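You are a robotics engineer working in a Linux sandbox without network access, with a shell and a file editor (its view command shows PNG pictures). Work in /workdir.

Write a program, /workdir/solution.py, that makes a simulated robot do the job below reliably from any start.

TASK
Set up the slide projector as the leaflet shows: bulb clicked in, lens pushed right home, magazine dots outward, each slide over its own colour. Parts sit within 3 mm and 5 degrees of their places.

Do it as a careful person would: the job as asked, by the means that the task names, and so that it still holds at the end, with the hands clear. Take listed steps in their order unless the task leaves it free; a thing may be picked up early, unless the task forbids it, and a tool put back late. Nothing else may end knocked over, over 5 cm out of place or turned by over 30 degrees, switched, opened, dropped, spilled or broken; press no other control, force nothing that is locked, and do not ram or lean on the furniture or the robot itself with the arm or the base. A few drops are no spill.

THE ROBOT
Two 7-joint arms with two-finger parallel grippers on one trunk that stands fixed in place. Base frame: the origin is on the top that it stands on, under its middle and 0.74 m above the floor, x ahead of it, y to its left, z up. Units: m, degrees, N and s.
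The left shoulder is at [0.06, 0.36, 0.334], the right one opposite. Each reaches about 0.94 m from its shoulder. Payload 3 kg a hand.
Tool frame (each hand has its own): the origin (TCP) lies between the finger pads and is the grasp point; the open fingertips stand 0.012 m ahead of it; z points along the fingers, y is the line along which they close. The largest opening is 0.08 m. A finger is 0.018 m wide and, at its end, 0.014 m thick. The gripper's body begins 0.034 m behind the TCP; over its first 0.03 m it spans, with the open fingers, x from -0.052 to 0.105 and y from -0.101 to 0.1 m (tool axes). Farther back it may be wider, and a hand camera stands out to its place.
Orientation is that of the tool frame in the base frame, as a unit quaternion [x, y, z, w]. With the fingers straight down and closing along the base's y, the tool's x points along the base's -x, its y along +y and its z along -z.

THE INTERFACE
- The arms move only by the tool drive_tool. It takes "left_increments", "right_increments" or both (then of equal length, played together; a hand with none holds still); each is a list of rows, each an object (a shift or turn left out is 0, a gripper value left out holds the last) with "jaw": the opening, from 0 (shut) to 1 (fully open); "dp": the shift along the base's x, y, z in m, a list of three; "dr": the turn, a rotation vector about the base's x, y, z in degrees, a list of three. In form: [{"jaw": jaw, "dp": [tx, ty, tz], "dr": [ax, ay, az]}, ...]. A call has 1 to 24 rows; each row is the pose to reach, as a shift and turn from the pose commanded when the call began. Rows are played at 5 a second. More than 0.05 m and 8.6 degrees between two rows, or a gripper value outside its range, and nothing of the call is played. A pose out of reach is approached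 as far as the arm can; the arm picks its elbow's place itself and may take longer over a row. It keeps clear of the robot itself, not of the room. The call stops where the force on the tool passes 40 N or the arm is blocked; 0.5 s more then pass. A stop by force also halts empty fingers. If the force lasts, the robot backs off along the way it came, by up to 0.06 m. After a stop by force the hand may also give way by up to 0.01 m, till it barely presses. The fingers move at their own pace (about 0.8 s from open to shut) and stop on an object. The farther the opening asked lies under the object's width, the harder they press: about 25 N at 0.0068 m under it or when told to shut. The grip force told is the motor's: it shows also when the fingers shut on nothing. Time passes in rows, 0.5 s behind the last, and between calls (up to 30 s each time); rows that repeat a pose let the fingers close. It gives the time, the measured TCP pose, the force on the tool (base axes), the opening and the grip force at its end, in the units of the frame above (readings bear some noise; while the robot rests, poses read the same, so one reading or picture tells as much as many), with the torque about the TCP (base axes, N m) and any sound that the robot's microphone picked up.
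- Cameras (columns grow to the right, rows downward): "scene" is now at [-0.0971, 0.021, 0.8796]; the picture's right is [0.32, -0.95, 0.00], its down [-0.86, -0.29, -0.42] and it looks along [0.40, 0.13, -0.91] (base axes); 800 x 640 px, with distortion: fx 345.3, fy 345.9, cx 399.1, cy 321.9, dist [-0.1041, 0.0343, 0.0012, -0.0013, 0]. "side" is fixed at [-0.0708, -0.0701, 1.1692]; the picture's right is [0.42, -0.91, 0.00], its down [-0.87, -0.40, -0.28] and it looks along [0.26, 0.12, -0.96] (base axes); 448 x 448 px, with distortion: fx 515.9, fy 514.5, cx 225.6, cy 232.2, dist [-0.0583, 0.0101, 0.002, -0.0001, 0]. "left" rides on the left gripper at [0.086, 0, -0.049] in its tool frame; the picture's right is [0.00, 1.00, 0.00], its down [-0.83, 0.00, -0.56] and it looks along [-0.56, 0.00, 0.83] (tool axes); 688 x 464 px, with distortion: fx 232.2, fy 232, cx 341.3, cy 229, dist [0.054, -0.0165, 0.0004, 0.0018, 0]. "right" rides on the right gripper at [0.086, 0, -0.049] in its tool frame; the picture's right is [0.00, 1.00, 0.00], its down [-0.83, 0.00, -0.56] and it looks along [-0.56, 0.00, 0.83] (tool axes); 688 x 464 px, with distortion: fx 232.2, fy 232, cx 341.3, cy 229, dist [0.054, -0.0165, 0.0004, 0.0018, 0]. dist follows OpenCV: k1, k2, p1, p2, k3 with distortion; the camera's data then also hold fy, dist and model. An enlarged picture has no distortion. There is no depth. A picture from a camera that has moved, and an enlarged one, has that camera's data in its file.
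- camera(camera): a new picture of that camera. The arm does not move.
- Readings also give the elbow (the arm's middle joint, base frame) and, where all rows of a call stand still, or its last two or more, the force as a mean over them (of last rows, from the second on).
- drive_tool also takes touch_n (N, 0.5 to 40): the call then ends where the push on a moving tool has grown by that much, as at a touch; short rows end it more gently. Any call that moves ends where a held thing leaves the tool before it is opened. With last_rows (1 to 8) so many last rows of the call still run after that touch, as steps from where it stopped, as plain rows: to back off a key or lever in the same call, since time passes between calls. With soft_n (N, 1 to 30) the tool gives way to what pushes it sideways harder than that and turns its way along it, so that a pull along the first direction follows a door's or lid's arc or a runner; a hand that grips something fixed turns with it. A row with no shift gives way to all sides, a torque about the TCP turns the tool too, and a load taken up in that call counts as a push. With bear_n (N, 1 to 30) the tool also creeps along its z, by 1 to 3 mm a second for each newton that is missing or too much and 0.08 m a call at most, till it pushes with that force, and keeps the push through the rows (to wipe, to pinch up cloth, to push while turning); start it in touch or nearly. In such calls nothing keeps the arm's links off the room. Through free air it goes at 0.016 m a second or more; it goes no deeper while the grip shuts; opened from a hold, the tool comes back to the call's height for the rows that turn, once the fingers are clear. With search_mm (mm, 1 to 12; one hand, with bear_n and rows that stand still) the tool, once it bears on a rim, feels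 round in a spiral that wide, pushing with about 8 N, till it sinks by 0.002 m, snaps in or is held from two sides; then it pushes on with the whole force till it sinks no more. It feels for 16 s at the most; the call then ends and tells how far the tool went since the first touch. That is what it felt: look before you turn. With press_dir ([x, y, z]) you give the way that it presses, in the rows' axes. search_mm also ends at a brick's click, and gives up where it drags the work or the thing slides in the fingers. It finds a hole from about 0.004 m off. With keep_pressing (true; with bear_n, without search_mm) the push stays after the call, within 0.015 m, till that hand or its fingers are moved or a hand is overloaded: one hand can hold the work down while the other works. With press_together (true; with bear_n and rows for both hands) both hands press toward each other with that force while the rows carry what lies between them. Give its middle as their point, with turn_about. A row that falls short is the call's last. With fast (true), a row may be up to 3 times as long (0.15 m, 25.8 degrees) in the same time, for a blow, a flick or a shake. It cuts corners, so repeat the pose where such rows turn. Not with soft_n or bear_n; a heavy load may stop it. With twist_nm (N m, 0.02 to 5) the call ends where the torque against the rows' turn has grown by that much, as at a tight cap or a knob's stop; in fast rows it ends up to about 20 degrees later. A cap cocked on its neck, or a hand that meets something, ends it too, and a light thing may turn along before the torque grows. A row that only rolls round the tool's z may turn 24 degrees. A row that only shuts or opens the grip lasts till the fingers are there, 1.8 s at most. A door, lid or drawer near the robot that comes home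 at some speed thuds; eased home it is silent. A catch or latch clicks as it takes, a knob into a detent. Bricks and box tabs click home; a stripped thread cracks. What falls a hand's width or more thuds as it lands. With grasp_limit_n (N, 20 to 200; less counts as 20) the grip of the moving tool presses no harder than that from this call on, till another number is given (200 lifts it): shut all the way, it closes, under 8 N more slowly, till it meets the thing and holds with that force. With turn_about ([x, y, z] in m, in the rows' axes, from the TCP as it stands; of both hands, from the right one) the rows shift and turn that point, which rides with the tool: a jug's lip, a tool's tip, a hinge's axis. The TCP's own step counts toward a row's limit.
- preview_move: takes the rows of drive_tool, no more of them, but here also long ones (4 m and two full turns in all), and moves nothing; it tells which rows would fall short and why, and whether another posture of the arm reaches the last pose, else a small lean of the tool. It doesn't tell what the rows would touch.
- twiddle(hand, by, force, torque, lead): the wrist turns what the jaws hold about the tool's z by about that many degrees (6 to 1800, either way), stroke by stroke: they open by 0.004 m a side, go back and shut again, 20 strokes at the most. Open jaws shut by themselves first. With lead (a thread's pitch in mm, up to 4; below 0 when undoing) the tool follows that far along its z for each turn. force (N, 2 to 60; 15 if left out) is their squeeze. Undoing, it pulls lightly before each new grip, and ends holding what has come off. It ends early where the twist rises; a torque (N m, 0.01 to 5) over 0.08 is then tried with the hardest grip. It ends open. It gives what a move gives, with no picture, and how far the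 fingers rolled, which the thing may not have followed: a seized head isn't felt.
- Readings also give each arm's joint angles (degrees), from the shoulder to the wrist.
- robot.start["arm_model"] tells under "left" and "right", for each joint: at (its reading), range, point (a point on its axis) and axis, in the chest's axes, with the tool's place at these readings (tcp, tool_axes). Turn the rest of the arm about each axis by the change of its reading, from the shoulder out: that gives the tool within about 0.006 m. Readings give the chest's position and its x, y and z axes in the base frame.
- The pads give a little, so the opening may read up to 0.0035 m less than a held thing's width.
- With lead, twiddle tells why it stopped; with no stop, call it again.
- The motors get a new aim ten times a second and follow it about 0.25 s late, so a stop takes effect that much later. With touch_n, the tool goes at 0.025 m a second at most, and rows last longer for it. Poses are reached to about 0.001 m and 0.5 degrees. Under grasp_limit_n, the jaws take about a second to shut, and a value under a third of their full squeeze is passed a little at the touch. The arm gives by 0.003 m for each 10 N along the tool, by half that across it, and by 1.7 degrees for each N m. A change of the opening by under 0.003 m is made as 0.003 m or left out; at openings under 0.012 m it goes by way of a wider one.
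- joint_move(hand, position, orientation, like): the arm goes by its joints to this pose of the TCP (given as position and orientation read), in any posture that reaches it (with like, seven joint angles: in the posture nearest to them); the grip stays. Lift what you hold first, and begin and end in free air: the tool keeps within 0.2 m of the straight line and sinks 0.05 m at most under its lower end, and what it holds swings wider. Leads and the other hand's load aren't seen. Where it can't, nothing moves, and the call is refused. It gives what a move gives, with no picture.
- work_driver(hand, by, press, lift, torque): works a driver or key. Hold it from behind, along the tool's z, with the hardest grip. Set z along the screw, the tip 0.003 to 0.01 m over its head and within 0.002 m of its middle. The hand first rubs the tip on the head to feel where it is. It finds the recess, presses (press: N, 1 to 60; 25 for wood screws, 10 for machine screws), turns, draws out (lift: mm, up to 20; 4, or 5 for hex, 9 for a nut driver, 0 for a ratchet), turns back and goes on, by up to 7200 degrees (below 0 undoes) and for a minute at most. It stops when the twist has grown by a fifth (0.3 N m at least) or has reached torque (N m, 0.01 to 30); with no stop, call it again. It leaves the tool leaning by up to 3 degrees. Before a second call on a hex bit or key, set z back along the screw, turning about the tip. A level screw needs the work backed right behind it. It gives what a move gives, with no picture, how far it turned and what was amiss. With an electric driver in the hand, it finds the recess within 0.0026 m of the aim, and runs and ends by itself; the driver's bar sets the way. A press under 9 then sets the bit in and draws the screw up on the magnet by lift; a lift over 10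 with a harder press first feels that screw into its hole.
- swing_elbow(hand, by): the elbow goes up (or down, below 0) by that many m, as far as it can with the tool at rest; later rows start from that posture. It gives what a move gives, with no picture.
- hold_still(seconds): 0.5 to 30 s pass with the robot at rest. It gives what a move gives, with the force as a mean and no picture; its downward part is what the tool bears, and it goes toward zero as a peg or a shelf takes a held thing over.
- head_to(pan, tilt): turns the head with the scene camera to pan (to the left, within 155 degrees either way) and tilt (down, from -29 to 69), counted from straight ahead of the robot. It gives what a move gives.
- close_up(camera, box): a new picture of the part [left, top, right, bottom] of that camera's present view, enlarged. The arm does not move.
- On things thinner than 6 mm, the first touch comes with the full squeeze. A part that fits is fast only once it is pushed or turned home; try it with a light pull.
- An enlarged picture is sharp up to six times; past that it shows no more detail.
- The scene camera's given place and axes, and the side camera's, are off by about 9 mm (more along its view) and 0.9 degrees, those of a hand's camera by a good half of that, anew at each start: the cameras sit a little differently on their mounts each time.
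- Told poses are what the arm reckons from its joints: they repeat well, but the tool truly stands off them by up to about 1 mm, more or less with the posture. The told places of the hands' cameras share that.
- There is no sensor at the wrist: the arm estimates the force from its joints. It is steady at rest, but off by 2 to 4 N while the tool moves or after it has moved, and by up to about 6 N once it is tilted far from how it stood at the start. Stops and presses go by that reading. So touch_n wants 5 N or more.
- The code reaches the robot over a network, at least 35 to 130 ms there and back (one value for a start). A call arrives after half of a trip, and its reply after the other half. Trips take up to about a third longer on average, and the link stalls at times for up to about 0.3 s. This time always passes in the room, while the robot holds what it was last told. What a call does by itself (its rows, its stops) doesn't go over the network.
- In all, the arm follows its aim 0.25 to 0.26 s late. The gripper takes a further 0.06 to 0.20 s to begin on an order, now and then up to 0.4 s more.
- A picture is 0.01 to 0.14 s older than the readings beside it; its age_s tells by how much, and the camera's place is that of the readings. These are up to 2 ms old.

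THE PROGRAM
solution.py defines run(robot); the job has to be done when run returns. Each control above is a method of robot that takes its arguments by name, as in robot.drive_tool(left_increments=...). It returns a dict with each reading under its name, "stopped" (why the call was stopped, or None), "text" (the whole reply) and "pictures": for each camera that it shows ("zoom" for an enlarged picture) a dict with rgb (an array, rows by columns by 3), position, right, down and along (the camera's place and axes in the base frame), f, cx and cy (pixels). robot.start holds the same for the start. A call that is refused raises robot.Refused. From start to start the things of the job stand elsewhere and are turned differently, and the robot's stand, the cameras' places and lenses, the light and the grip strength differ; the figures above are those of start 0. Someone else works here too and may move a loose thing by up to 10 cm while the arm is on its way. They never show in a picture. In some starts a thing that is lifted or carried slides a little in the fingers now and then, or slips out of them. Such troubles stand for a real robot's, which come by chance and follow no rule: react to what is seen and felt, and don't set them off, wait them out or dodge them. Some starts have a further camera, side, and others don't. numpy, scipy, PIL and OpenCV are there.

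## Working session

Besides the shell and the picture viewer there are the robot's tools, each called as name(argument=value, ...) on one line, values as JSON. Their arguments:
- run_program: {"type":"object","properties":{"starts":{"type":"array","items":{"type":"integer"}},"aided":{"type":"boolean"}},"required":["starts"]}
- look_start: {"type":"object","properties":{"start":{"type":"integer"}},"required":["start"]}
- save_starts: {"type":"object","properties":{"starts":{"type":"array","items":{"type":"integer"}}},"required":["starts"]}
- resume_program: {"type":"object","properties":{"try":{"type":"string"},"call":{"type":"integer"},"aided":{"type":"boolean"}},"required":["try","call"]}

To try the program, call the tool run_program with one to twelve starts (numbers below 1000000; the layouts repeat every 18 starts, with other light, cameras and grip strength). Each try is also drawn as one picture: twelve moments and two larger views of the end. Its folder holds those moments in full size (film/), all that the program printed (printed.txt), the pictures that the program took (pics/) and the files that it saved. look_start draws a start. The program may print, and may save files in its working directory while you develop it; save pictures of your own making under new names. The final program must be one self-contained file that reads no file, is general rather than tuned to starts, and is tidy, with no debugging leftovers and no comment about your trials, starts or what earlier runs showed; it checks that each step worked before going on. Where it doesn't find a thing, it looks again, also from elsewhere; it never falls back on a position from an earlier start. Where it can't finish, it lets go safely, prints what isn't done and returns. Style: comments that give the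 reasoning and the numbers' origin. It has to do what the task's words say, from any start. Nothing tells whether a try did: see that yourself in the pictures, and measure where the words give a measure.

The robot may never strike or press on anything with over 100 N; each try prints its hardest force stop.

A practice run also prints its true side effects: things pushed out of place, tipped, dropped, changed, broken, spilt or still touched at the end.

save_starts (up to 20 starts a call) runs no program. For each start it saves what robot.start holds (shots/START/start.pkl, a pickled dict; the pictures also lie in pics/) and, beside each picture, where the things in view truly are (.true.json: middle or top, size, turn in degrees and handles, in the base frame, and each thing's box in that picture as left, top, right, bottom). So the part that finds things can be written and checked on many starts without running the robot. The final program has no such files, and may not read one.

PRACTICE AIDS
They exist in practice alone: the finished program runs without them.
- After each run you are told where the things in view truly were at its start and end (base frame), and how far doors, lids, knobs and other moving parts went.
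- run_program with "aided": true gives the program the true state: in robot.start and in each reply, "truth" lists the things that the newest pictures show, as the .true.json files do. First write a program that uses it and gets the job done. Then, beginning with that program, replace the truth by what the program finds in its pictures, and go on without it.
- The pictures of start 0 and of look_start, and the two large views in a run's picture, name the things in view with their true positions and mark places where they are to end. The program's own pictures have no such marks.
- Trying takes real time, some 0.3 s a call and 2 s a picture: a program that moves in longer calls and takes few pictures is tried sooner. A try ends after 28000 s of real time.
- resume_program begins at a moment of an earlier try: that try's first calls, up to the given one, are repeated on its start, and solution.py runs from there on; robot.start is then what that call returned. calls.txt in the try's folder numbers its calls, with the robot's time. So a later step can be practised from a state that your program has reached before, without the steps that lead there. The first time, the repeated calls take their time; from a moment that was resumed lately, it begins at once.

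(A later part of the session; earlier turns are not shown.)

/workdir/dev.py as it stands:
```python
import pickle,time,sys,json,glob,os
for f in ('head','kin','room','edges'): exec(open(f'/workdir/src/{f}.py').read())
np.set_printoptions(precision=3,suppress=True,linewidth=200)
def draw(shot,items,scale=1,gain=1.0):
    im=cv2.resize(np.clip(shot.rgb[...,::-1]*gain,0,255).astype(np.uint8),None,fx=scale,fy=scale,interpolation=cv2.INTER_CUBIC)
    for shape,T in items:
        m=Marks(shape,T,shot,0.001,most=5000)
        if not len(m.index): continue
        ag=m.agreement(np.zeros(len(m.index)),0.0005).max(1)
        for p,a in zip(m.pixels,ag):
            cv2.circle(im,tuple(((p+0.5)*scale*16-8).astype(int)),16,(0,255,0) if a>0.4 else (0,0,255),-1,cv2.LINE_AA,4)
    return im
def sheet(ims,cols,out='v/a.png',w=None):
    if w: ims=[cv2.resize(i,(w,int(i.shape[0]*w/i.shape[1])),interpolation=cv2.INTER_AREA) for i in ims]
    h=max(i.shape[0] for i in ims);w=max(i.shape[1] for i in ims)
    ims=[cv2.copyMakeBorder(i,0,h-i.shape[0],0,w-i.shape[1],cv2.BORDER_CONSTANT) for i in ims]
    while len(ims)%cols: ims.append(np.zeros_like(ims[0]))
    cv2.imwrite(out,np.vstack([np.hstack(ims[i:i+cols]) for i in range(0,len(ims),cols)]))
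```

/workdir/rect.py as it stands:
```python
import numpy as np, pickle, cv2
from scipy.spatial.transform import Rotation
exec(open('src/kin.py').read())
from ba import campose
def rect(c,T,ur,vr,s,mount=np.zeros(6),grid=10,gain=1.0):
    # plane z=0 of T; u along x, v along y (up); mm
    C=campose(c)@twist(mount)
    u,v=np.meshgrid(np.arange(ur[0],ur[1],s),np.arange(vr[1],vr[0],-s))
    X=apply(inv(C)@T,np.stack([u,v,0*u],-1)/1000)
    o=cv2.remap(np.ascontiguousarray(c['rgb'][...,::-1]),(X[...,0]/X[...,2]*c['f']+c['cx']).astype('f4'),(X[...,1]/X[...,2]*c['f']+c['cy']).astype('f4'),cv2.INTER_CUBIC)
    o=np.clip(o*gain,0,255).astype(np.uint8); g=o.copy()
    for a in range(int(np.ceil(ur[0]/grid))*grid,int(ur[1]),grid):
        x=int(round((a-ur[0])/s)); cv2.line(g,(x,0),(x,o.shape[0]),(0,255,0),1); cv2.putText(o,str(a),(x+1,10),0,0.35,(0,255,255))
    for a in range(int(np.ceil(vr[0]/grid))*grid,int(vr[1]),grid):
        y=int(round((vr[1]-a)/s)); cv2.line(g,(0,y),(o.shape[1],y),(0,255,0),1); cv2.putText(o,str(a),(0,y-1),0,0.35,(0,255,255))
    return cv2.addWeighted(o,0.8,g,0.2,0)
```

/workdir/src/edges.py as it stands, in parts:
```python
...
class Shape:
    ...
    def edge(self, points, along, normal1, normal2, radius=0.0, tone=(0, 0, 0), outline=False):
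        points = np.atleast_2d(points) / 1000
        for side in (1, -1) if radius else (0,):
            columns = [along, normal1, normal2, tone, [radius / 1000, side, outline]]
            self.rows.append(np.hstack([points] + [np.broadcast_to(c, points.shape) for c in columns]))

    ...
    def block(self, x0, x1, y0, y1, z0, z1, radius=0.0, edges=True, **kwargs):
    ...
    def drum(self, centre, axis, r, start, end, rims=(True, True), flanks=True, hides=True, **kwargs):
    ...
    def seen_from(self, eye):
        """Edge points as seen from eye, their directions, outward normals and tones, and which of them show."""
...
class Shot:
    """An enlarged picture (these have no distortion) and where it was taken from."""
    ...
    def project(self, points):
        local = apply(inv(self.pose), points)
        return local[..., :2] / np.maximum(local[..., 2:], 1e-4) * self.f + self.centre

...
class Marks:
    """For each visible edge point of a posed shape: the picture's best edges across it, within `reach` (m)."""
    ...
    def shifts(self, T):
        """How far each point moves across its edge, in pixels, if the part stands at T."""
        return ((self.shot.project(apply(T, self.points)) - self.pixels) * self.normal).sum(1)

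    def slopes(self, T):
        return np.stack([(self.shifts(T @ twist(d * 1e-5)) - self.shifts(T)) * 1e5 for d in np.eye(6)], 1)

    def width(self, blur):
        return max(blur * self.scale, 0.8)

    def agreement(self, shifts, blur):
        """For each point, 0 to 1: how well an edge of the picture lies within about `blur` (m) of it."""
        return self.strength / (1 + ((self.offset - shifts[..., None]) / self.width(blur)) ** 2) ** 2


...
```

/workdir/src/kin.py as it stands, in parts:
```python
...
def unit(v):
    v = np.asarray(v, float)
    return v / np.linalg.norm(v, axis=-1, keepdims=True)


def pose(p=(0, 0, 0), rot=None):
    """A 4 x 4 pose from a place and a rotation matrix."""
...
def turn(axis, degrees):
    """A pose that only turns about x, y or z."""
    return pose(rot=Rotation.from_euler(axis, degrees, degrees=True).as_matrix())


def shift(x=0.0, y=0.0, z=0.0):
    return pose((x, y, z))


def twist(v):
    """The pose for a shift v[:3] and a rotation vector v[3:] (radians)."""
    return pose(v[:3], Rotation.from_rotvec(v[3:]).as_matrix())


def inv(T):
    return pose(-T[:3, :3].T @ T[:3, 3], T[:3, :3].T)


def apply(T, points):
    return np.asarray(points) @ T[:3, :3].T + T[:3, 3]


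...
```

View /workdir/v/a.png

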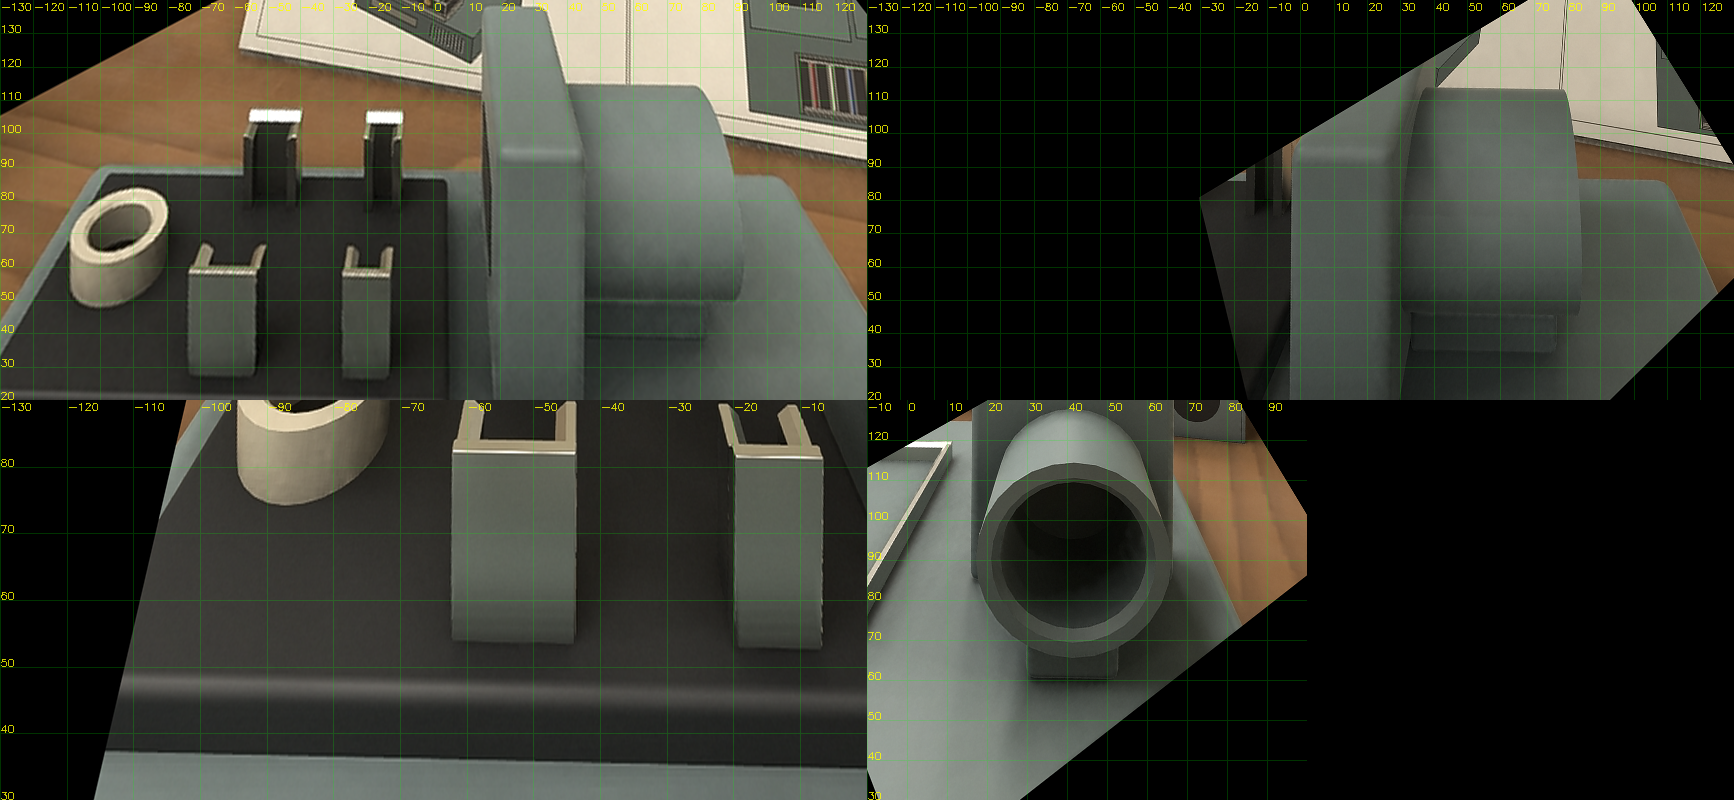

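```bash
cd /workdir; cat > measure.py <<'E'
from dev import *
from scipy.optimize import least_squares
def measure(build,par,free,obs,poses,mounts,free_mounts=True,reaches=(0.003,0.002,0.001,0.001),pose_free=(0,1,5),view_sigma=(0.0004,0.001),verbose=True):
    """obs: list of (pic, posekey, mountkey). poses: dict key->T; mounts: dict key->T. per-view nuisance pose."""
    par=dict(par); pk=sorted({o[1] for o in obs}); mk=sorted({o[2] for o in obs})
    nuis=[np.zeros(6) for _ in obs]; par0=dict(par)
    shots=[Shot(o[0]) for o in obs]
    for reach in reaches:
        sh=build(par,None); counts=sh.counts
        var=[build({**par,k:par[k]+0.05},counts) for k in free]
        n=len(free)+6*len(pk)+6*len(mk)+6*len(obs); rows=[]
        for j,((pic,p,m),s) in enumerate(zip(obs,shots)):
            s.pose=twist(nuis[j]*0)@s.told@mounts[m]@twist(nuis[j]); T=poses[p]
            M=Marks(sh,T,s,reach,most=1500)
            if len(M.index)<10: continue
            J=np.zeros((len(M.index),n)); eye=apply(inv(T),s.eye)
            for i,v in enumerate(var):
                rowsv=np.vstack(v.rows)
                v.solids=[]
                P=v.seen_from(eye)[0][M.index]
                J[:,i]=((s.project(apply(T,P))-M.pixels)*M.normal).sum(1)/0.05
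            o=len(free)+6*pk.index(p); J[:,o:o+6]=M.slopes(T)*0.001
            Jc=np.stack([M.shifts(s.pose@twist(-d*1e-5)@inv(s.pose)@T)*1e5 for d in np.eye(6)],1)*0.001
            o=len(free)+6*len(pk)+6*mk.index(m); J[:,o:o+6]=Jc
            o=len(free)+6*len(pk)+6*len(mk)+6*j; J[:,o:o+6]=Jc
            rows.append((J,M))
        sig=np.r_[np.full(len(free),3.0),np.tile([20 if i in pose_free else 1e-3 for i in range(6)],len(pk)),np.full(6*len(mk),20 if free_mounts else 1e-3),np.tile([view_sigma[0]*1000]*3+[view_sigma[1]*1000]*3,len(obs))]
        x=np.zeros(n); x0=np.r_[[par[k]-par0[k] for k in free],np.zeros(6*len(pk)+6*len(mk)),np.ravel(nuis)*1000]
        for b in np.geomspace(reach*0.6,max(reach*0.2,0.0002),8):
            H=np.diag(sig**-2.);g=-(x+x0)/sig**2
            for J,M in rows:
                u=J@x; w=M.agreement(u,b); pull=(w*(M.offset-u[:,None])).sum(1)/(w.sum(1)+1e-9); w=w.max(1)/M.width(0.0003)**2*0.2
                H+=(J.T*w)@J; g+=J.T@(w*pull)
            x+=np.linalg.solve(H,g)
        for i,k in enumerate(free): par[k]+=x[i]
        o=len(free)
        for k in pk: poses[k]=poses[k]@twist(x[o:o+6]*0.001); o+=6
        for k in mk: mounts[k]=mounts[k]@twist(x[o:o+6]*0.001); o+=6
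        for j in range(len(obs)): nuis[j]=nuis[j]+x[o:o+6]*0.001; o+=6
        sc=[M.agreement(J@x,0.0005).max(1).mean() for J,M in rows]
    sd=np.sqrt(np.diag(np.linalg.inv(H)))
    if verbose:
        print('score',np.array(sc).round(2))
        print(', '.join('%s=%.2f(%.2f)'%(k,par[k],sd[i]) for i,k in enumerate(free)))
        for k in pk: print(k,poses[k][:3,3]*1000,Rotation.from_matrix(poses[k][:3,:3]).as_euler('xyz',degrees=True))
        for k in mk: print(k,mounts[k][:3,3]*1000,np.degrees(Rotation.from_matrix(mounts[k][:3,:3]).as_rotvec()))
        print('nuis rms',np.sqrt(np.mean(np.square(nuis),0))*1000)
    for j,s in enumerate(shots): s.pose=s.told@mounts[obs[j][2]]@twist(nuis[j])
    return par,shots
class PShape(Shape):
    """Shape with a frozen number of samples per feature"""
    def __init__(s,counts,spacing=2.0):
        super().__init__(spacing); s.fixed=None if counts is None else iter(counts); s.counts=[]
    def num(s,n):
        if s.fixed: n=next(s.fixed)
        s.counts.append(n); return n
    def line(self,a,b,*args,**kw):
        a,b=np.array(a,float),np.array(b,float); n=self.num(max(1,int(round(np.linalg.norm(b-a)/self.spacing))))
        self.edge(a+(np.arange(n)[:,None]+0.5)/n*(b-a),unit(b-a),*args,**kw)
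    def ring(self,centre,axis,r,*a,**k):
        n=self.num(max(8,int(2*np.pi*r/self.spacing))); old=self.spacing; self.spacing=2*np.pi*r/(n+0.5)
        out=super().ring(centre,axis,r,*a,**k); self.spacing=old; return out
E
cat > m_proj.py <<'E'
from measure import *
par=dict(H=45,rb=4,dx0=-115,dx1=2,yc=43,dw=36.5,dz=52,rd=1.5,sx=-94.6,sr=13.5,sri=9.5,sz=66,cx=-55.5,cw=8.6,fx=-19,fw=6.1,hy=31,hz=82,tip=20.7,wall=2,tx=0,ty=-56,tl=66,tw=35,tz=53,top=2,tin=4,gx0=14,gx1=37,gw=35,gz=118,rg=3,bz=87,br=24.5,bri=20.5,bx=83,wy=18,wz0=73,wz1=98,ch=2.5)
def build(p,counts):
    p=type('P',(),p); s=PShape(counts)
    s.block(-125,125,-95,95,0,p.H,p.rb)
    s.block(p.dx0,p.dx1,p.yc-p.dw,p.yc+p.dw,p.H-3,p.dz,p.rd)
    s.block(p.dx0,p.dx1,p.yc-p.dw,p.yc+p.dw,p.H,p.H+1)
    c=np.array([p.sx,p.yc,0])
    s.drum(c,'z',p.sr,p.dz,p.sz); s.ring(c,'z',p.sri,p.sz,(0,1),(-1,1))
    for x,w in((p.cx,p.cw),(p.fx,p.fw)):
        for g in(1,-1):
            y=lambda v:p.yc+g*v
            s.bar([(y(p.hy),p.dz),(y(p.hy),p.hz),(y(p.hy-p.wall),p.hz),(y(p.hy-p.tin),p.hz-p.ch),(y(p.hy-p.tin),p.dz)],x-w,x+w,'yzx')
            for k in(1,-1):
                s.bar([(x+k*w,p.dz),(x+k*w,p.hz),(x+k*(w-p.wall*0.75),p.hz),(x+k*(w-3),p.hz-p.ch),(x+k*(w-3),p.dz)],y(p.tip),y(p.hy-p.tin),'xzy')
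    for g in(1,-1):
        s.bar([(p.tx+g*p.tl,p.H),(p.tx+g*p.tl,p.tz),(p.tx+g*(p.tl-p.top),p.tz),(p.tx+g*(p.tl-p.tin),p.tz-p.ch),(p.tx+g*(p.tl-p.tin),p.H)],p.ty-p.tw,p.ty+p.tw,'xzy')
        s.bar([(p.ty+g*p.tw,p.H),(p.ty+g*p.tw,p.tz),(p.ty+g*(p.tw-p.top),p.tz),(p.ty+g*(p.tw-p.tin),p.tz-p.ch),(p.ty+g*(p.tw-p.tin),p.H)],p.tx-p.tl+p.tin,p.tx+p.tl-p.tin,'yzx',ends=False)
    s.block(p.gx0,p.gx1,p.yc-p.gw,p.yc+p.gw,p.H-5,p.gz,p.rg)
    s.block(p.gx0-0.3,p.gx0+1,p.yc-p.wy,p.yc+p.wy,p.wz0,p.wz1)
    c=np.array([0,p.yc,p.bz]); s.drum(c,'x',p.br,p.gx1,p.bx,rims=(False,True)); s.ring(c,'x',p.bri,p.bx,(0,1),(-1,1))
    return s
if __name__=='__main__':
    obs=[];poses={1:pose([0.288,0.007,0])@turn('z',-74),5:pose([0.253,-0.03,0])@turn('z',4)};mounts={}
    for n,f in ((1,'runs/007_start1/survey1.pkl'),(5,'runs/008_start5/survey2.pkl')):
        for l in pickle.load(open(f,'rb')):
            if l['tag'] in('proj','deck','barrel'): obs.append((l['pic'],n,(n,l['hand']))); mounts[n,l['hand']]=np.eye(4)
    sh=build(par,None)
    # bootstrap mounts from per-view fits
    for k in mounts:
        est=[]
        for pic,n,m in obs:
            if m!=k: continue
            s=Shot(pic)
            if np.linalg.norm(s.eye-poses[n][:3,3])<0.28: continue
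            T,f,_=fit(sh,poses[n],[s],[.005,.005,.005,.5,.5,.7],0.012,blur=0.0008)
            D=inv(s.told)@poses[n]@inv(T)@s.told; est.append(np.r_[D[:3,3],Rotation.from_matrix(D[:3,:3]).as_rotvec(),f])
        print(k,np.array(est)*1000); mounts[k]=twist(np.median(est,0)[:6])
    free=[k for k in par if k not in('gz',)]
    par,shots=measure(build,par,[],obs,poses,mounts,reaches=(0.005,0.003))
    par,shots=measure(build,par,free,obs,poses,mounts,reaches=(0.004,0.003,0.002,0.002,0.001,0.001))
    pickle.dump((par,poses,mounts),open('m_proj.pkl','wb'))
    sh=build(par,None)
    sheet([draw(shots[i],[(sh,poses[obs[i][1]])]) for i in (0,2,4,6,7,9)],3,w=660)
E
time python3 m_proj.py
```

```text
(1, 'right') [[  2.968  -2.108   6.258   2.836  -1.588 -12.803 689.99 ]
 [  2.27    1.035   6.664  -1.433  -2.568  -6.001 691.969]
 [  4.34   -2.545   3.918  -6.834   2.398  -5.316 633.761]
 [  3.527  -4.865   3.135  -4.098   6.558  -6.217 580.075]
 [  3.042  -7.617   4.987  -6.055   6.02   -6.643 648.543]
 [  5.695  -2.926   5.178  -3.094   2.837 -10.595 597.352]]
(5, 'left') [[  0.794   0.606   0.786  -1.274  -2.371   4.373 625.688]
 [  0.53    3.47   -2.047   0.865   4.344   7.324 593.094]
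 [  3.06    1.288   0.675  -0.625  -1.138   3.588 625.956]
 [  2.787   1.286  -2.054  -0.866  -0.347   6.599 566.793]
 [  5.41    0.843  -3.457   3.848  -3.108   5.766 552.924]
 [ -0.149   3.486   0.383  -0.558   4.068   1.867 577.819]]
(5, 'right') [[  0.072   0.806   2.911  -1.668  -1.927  -0.662 663.774]
 [ -1.538   1.712   3.731   2.201   2.272  -3.982 642.958]
 [ -1.321   0.784   3.638  -1.676  -2.638  -1.816 644.705]
 [  0.043   0.974  -2.021   2.642   1.258   0.306 565.779]
 [  0.573   1.119  -2.286   1.282   1.822  -1.421 581.048]
 [  0.774   5.279  -1.28   -3.37   -0.201  -1.734 593.115]]
score [0.41 0.37 0.34 0.31 0.32 0.32 0.36 0.4  0.32 0.24 0.39 0.3  0.3  0.31 0.21 0.27 0.3  0.34 0.29 0.29 0.28 0.3  0.34]

1 [288.108   6.984   0.   ] [  0.     -0.    -74.457]
5 [254.381 -29.603   0.   ] [0.   0.   4.95]
(1, 'right') [ 1.463 -1.561  7.522] [ 0.542  0.449 -0.324]
(5, 'left') [ 4.013  0.748 -0.154] [-0.194 -0.154 -0.7  ]
(5, 'right') [ 1.258 -0.107  2.154] [-0.381  0.028 -1.044]
nuis rms [0.645 0.96  0.6   1.396 1.024 0.615]
score [0.66 0.67 0.56 0.59 0.59 0.54 0.65 0.59 0.8  0.81 0.69 0.54 0.52 0.51 0.5  0.48 0.54 0.6  0.63 0.6  0.5  0.57 0.63]
H=50.28(0.14), rb=6.62(0.19), dx0=-112.84(0.07), dx1=1.55(0.07), yc=41.89(0.04), dw=35.94(0.03), dz=58.23(0.14), rd=2.53(0.20), sx=-92.84(0.07), sr=13.07(0.04), sri=8.17(0.07), sz=69.97(0.14), cx=-53.92(0.05), cw=8.46(0.03), fx=-18.05(0.05), fw=5.91(0.03), hy=30.29(0.04), hz=84.02(0.12), tip=20.20(0.04), wall=1.71(0.06), tx=-0.01(0.04), ty=-54.00(0.04), tl=64.03(0.04), tw=34.23(0.03), tz=58.86(0.11), top=2.23(0.03), tin=2.92(0.04), gx0=13.94(0.07), gx1=35.84(0.09), gw=33.97(0.08), rg=3.05(0.25), bz=83.85(0.11), br=24.45(0.04), bri=20.54(0.07), bx=77.95(0.07), wy=16.94(0.11), wz0=71.91(0.21), wz1=96.11(0.20), ch=4.74(0.11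)
1 [287.819   6.672   0.   ] [  0.      0.    -74.127]
5 [253.614 -29.616   0.   ] [-0.    -0.     3.955]
(1, 'right') [ 1.329 -3.771  7.705] [-0.124  0.157 -0.633]
(5, 'left') [ 2.377  1.002 -2.338] [-0.141 -0.189  0.281]
(5, 'right') [-0.08   1.044  0.669] [-0.283 -0.08  -0.146]
nuis rms [0.294 0.37  0.177 0.585 0.542 0.259]
real	1m0.235s
user	1m10.662s
sys	0m1.073s
```

View /workdir/v/a.png

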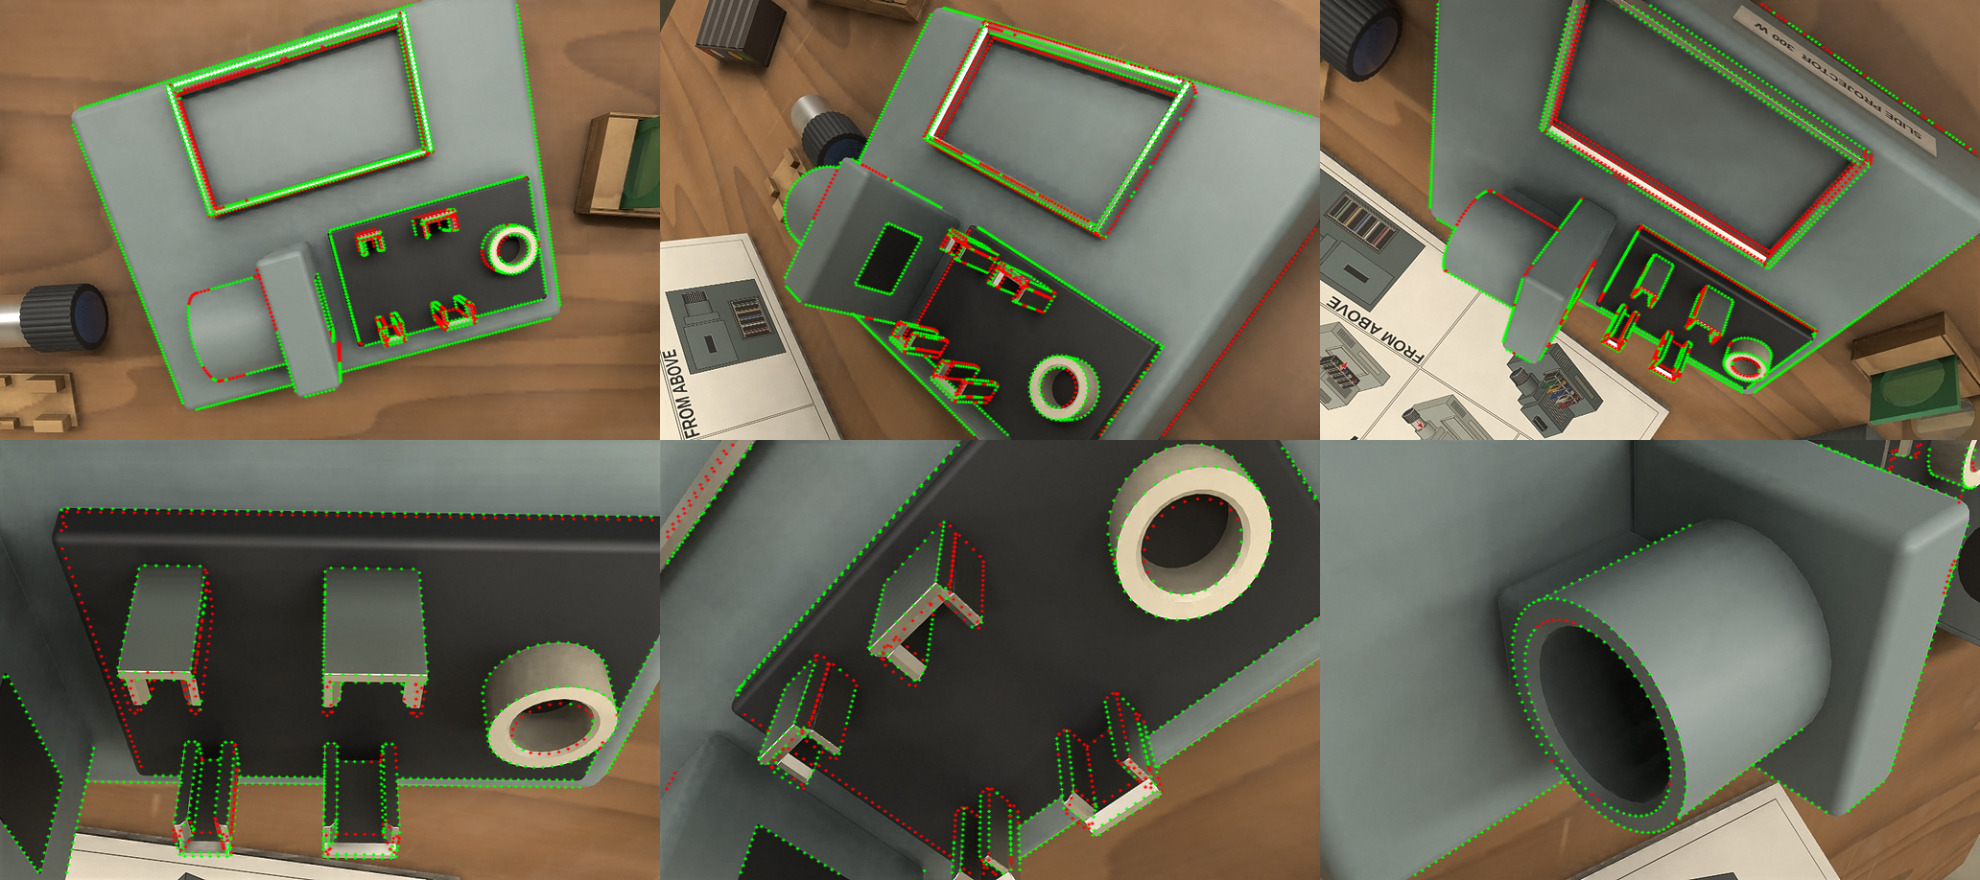

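```bash
cd /workdir; export OMP_NUM_THREADS=1; cat > m_proj2.py <<'E'
from measure import *
par,poses,mounts=pickle.load(open('m_proj.pkl','rb'))
par.update(dx1=3,sri=9,sr2=7.6,sch=2,tin=4,hin=4,ch=3,tch=3,bri2=18.5,bch=3,wall=2,sw=1.5,sin=3,tip=21,rb=6,rd=2)
def build(p,counts):
    p=type('P',(),p); s=PShape(counts)
    s.block(-125,125,-95,95,-10,p.H,p.rb)
    s.block(p.dx0,p.dx1,p.yc-p.dw,p.yc+p.dw,p.H-3,p.dz,p.rd)
    s.block(p.dx0,p.dx1,p.yc-p.dw,p.yc+p.dw,p.H,p.H+1,outline=True)
    c=np.array([p.sx,p.yc,0])
    s.drum(c,'z',p.sr,p.dz,p.sz,hides=False); s.ring(c,'z',p.sri,p.sz,(0,1),(-1,1)); s.ring(c,'z',p.sr2,p.sz-p.sch,(-1,1),(-1,0)); s.drum(c,'z',p.sr,p.dz,p.sz-3.5,rims=(0,0),flanks=False)
    for x,w in((p.cx,p.cw),(p.fx,p.fw)):
        for g in(1,-1):
            y=lambda v:p.yc+g*v
            s.bar([(y(p.hy),p.dz),(y(p.hy),p.hz),(y(p.hy-p.wall),p.hz),(y(p.hy-p.hin),p.hz-p.ch),(y(p.hy-p.hin),p.dz)],x-w,x+w,'yzx')
            for k in(1,-1):
                s.bar([(x+k*w,p.dz),(x+k*w,p.hz),(x+k*(w-p.sw),p.hz),(x+k*(w-p.sin),p.hz-p.ch),(x+k*(w-p.sin),p.dz)],y(p.tip),y(p.hy-p.hin),'xzy')
    for g in(1,-1):
        s.bar([(p.tx+g*p.tl,p.H),(p.tx+g*p.tl,p.tz),(p.tx+g*(p.tl-p.top),p.tz),(p.tx+g*(p.tl-p.tin),p.tz-p.tch),(p.tx+g*(p.tl-p.tin),p.H)],p.ty-p.tw,p.ty+p.tw,'xzy')
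        s.bar([(p.ty+g*p.tw,p.H),(p.ty+g*p.tw,p.tz),(p.ty+g*(p.tw-p.top),p.tz),(p.ty+g*(p.tw-p.tin),p.tz-p.tch),(p.ty+g*(p.tw-p.tin),p.H)],p.tx-p.tl+p.tin,p.tx+p.tl-p.tin,'yzx',ends=False)
    s.block(p.gx0,p.gx1,p.yc-p.gw,p.yc+p.gw,p.H-5,p.gz,p.rg)
    s.block(p.gx0-0.3,p.gx0+1,p.yc-p.wy,p.yc+p.wy,p.wz0,p.wz1)
    c=np.array([0,p.yc,p.bz]); s.drum(c,'x',p.br,p.gx1,p.bx,rims=(False,True),hides=False); s.drum(c,'x',p.br,p.gx1,p.bx-4.5,rims=(0,0),flanks=False); s.ring(c,'x',p.bri,p.bx,(0,1),(-1,1)); s.ring(c,'x',p.bri2,p.bx-p.bch,(-1,1),(-1,0))
    return s
obs=[]
for n,f in ((1,'runs/007_start1/survey1.pkl'),(5,'runs/008_start5/survey2.pkl')):
    for l in pickle.load(open(f,'rb')):
        if l['tag'] in('proj','deck','barrel'): obs.append((l['pic'],n,(n,l['hand'])))
free=[k for k in par if k not in('gz',)]
par,shots=measure(build,par,free,obs,poses,mounts,reaches=(0.002,0.0015,0.001,0.001,0.0007))
pickle.dump((par,poses,mounts),open('m_proj2.pkl','wb'))
sh=build(par,None)
sheet([draw(shots[i],[(sh,poses[obs[i][1]])]) for i in (6,7,8)],3,w=660)
E
time python3 m_proj2.py
cat > t8.py <<'E'
from dev import *
from rect import rect
par,poses,mounts=pickle.load(open('m_proj2.pkl','rb'))
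def mv(k): M=mounts[k]; return np.r_[M[:3,3],Rotation.from_matrix(M[:3,:3]).as_rotvec()]
L=pickle.load(open('runs/007_start1/survey1.pkl','rb'));L2=pickle.load(open('runs/008_start5/survey2.pkl','rb'))
ims=[rect(L[21]['pic'],pose([0.357,-0.192,0.023])@turn('z',94),(-45,45),(-30,30),0.14,mv((1,'right')),5),
rect(L2[27]['pic'],pose([0.39,0.379,0.014])@turn('z',172+90),(-45,45),(-30,30),0.14,mv((5,'left')),5),
rect(L[13]['pic'],pose([0.385,-0.448,0.028])@turn('z',116),(-70,70),(-40,40),0.2,mv((1,'right')),5,2),
rect(L[17]['pic'],pose([0.385,-0.448,0.0])@turn('z',116)@shift(y=-0.029)@turn('x',90),(-70,70),(-5,50),0.2,mv((1,'right')),5,1.5),
rect(L[18]['pic'],pose([0.25,-0.31,0.018])@turn('z',-71),(-95,95),(-40,40),0.3,mv((1,'right')),10),
rect(L[23]['pic'],pose([0.425,-0.225,0.01])@turn('z',-90),(-45,45),(-30,30),0.2,mv((1,'right')),5),
]
sheet(ims,3,'v/b.png')
E
python3 t8.py
```

```text
score [0.74 0.69 0.64 0.64 0.66 0.58 0.73 0.67 0.78 0.83 0.63 0.52 0.52 0.53 0.49 0.51 0.55 0.6  0.61 0.61 0.56 0.64 0.67]
H=50.12(0.13), rb=6.22(0.17), dx0=-112.85(0.08), dx1=3.02(0.08), yc=41.94(0.04), dw=35.90(0.04), dz=58.33(0.15), rd=2.59(0.20), sx=-92.86(0.06), sr=13.08(0.03), sri=8.16(0.07), sz=69.99(0.14), cx=-53.92(0.05), cw=8.41(0.04), fx=-18.04(0.05), fw=5.88(0.04), hy=30.49(0.04), hz=83.79(0.13), tip=20.18(0.04), wall=1.92(0.07), tx=-0.02(0.04), ty=-54.01(0.04), tl=64.00(0.04), tw=34.23(0.03), tz=58.91(0.12), top=2.22(0.03), tin=4.10(0.03), gx0=13.97(0.07), gx1=35.84(0.08), gw=33.93(0.08), rg=2.88(0.25), bz=83.89(0.12), br=24.47(0.04), bri=20.55(0.07), bx=77.97(0.07), wy=16.96(0.12), wz0=71.96(0.21), wz1=96.19(0.20), ch=3.40(0.15), sr2=8.24(0.06), sch=0.84(0.16), hin=4.09(0.06), tch=2.34(0.09), bri2=18.51(0.07), bch=2.02(0.10), sw=0.76(0.09), sin=2.98(0.05)
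1 [287.804   6.661   0.   ] [  0.      0.    -74.124]
5 [253.626 -29.645   0.   ] [ 0.    -0.     3.985]
(1, 'right') [ 1.332 -3.8    7.616] [-0.139  0.152 -0.637]
(5, 'left') [ 2.437  1.08  -2.549] [-0.136 -0.202  0.261]
(5, 'right') [-0.066  1.041  0.51 ] [-0.297 -0.079 -0.18 ]
nuis rms [0.298 0.382 0.187 0.59  0.504 0.293]
real	0m44.352s
user	0m43.352s
sys	0m0.714s
```

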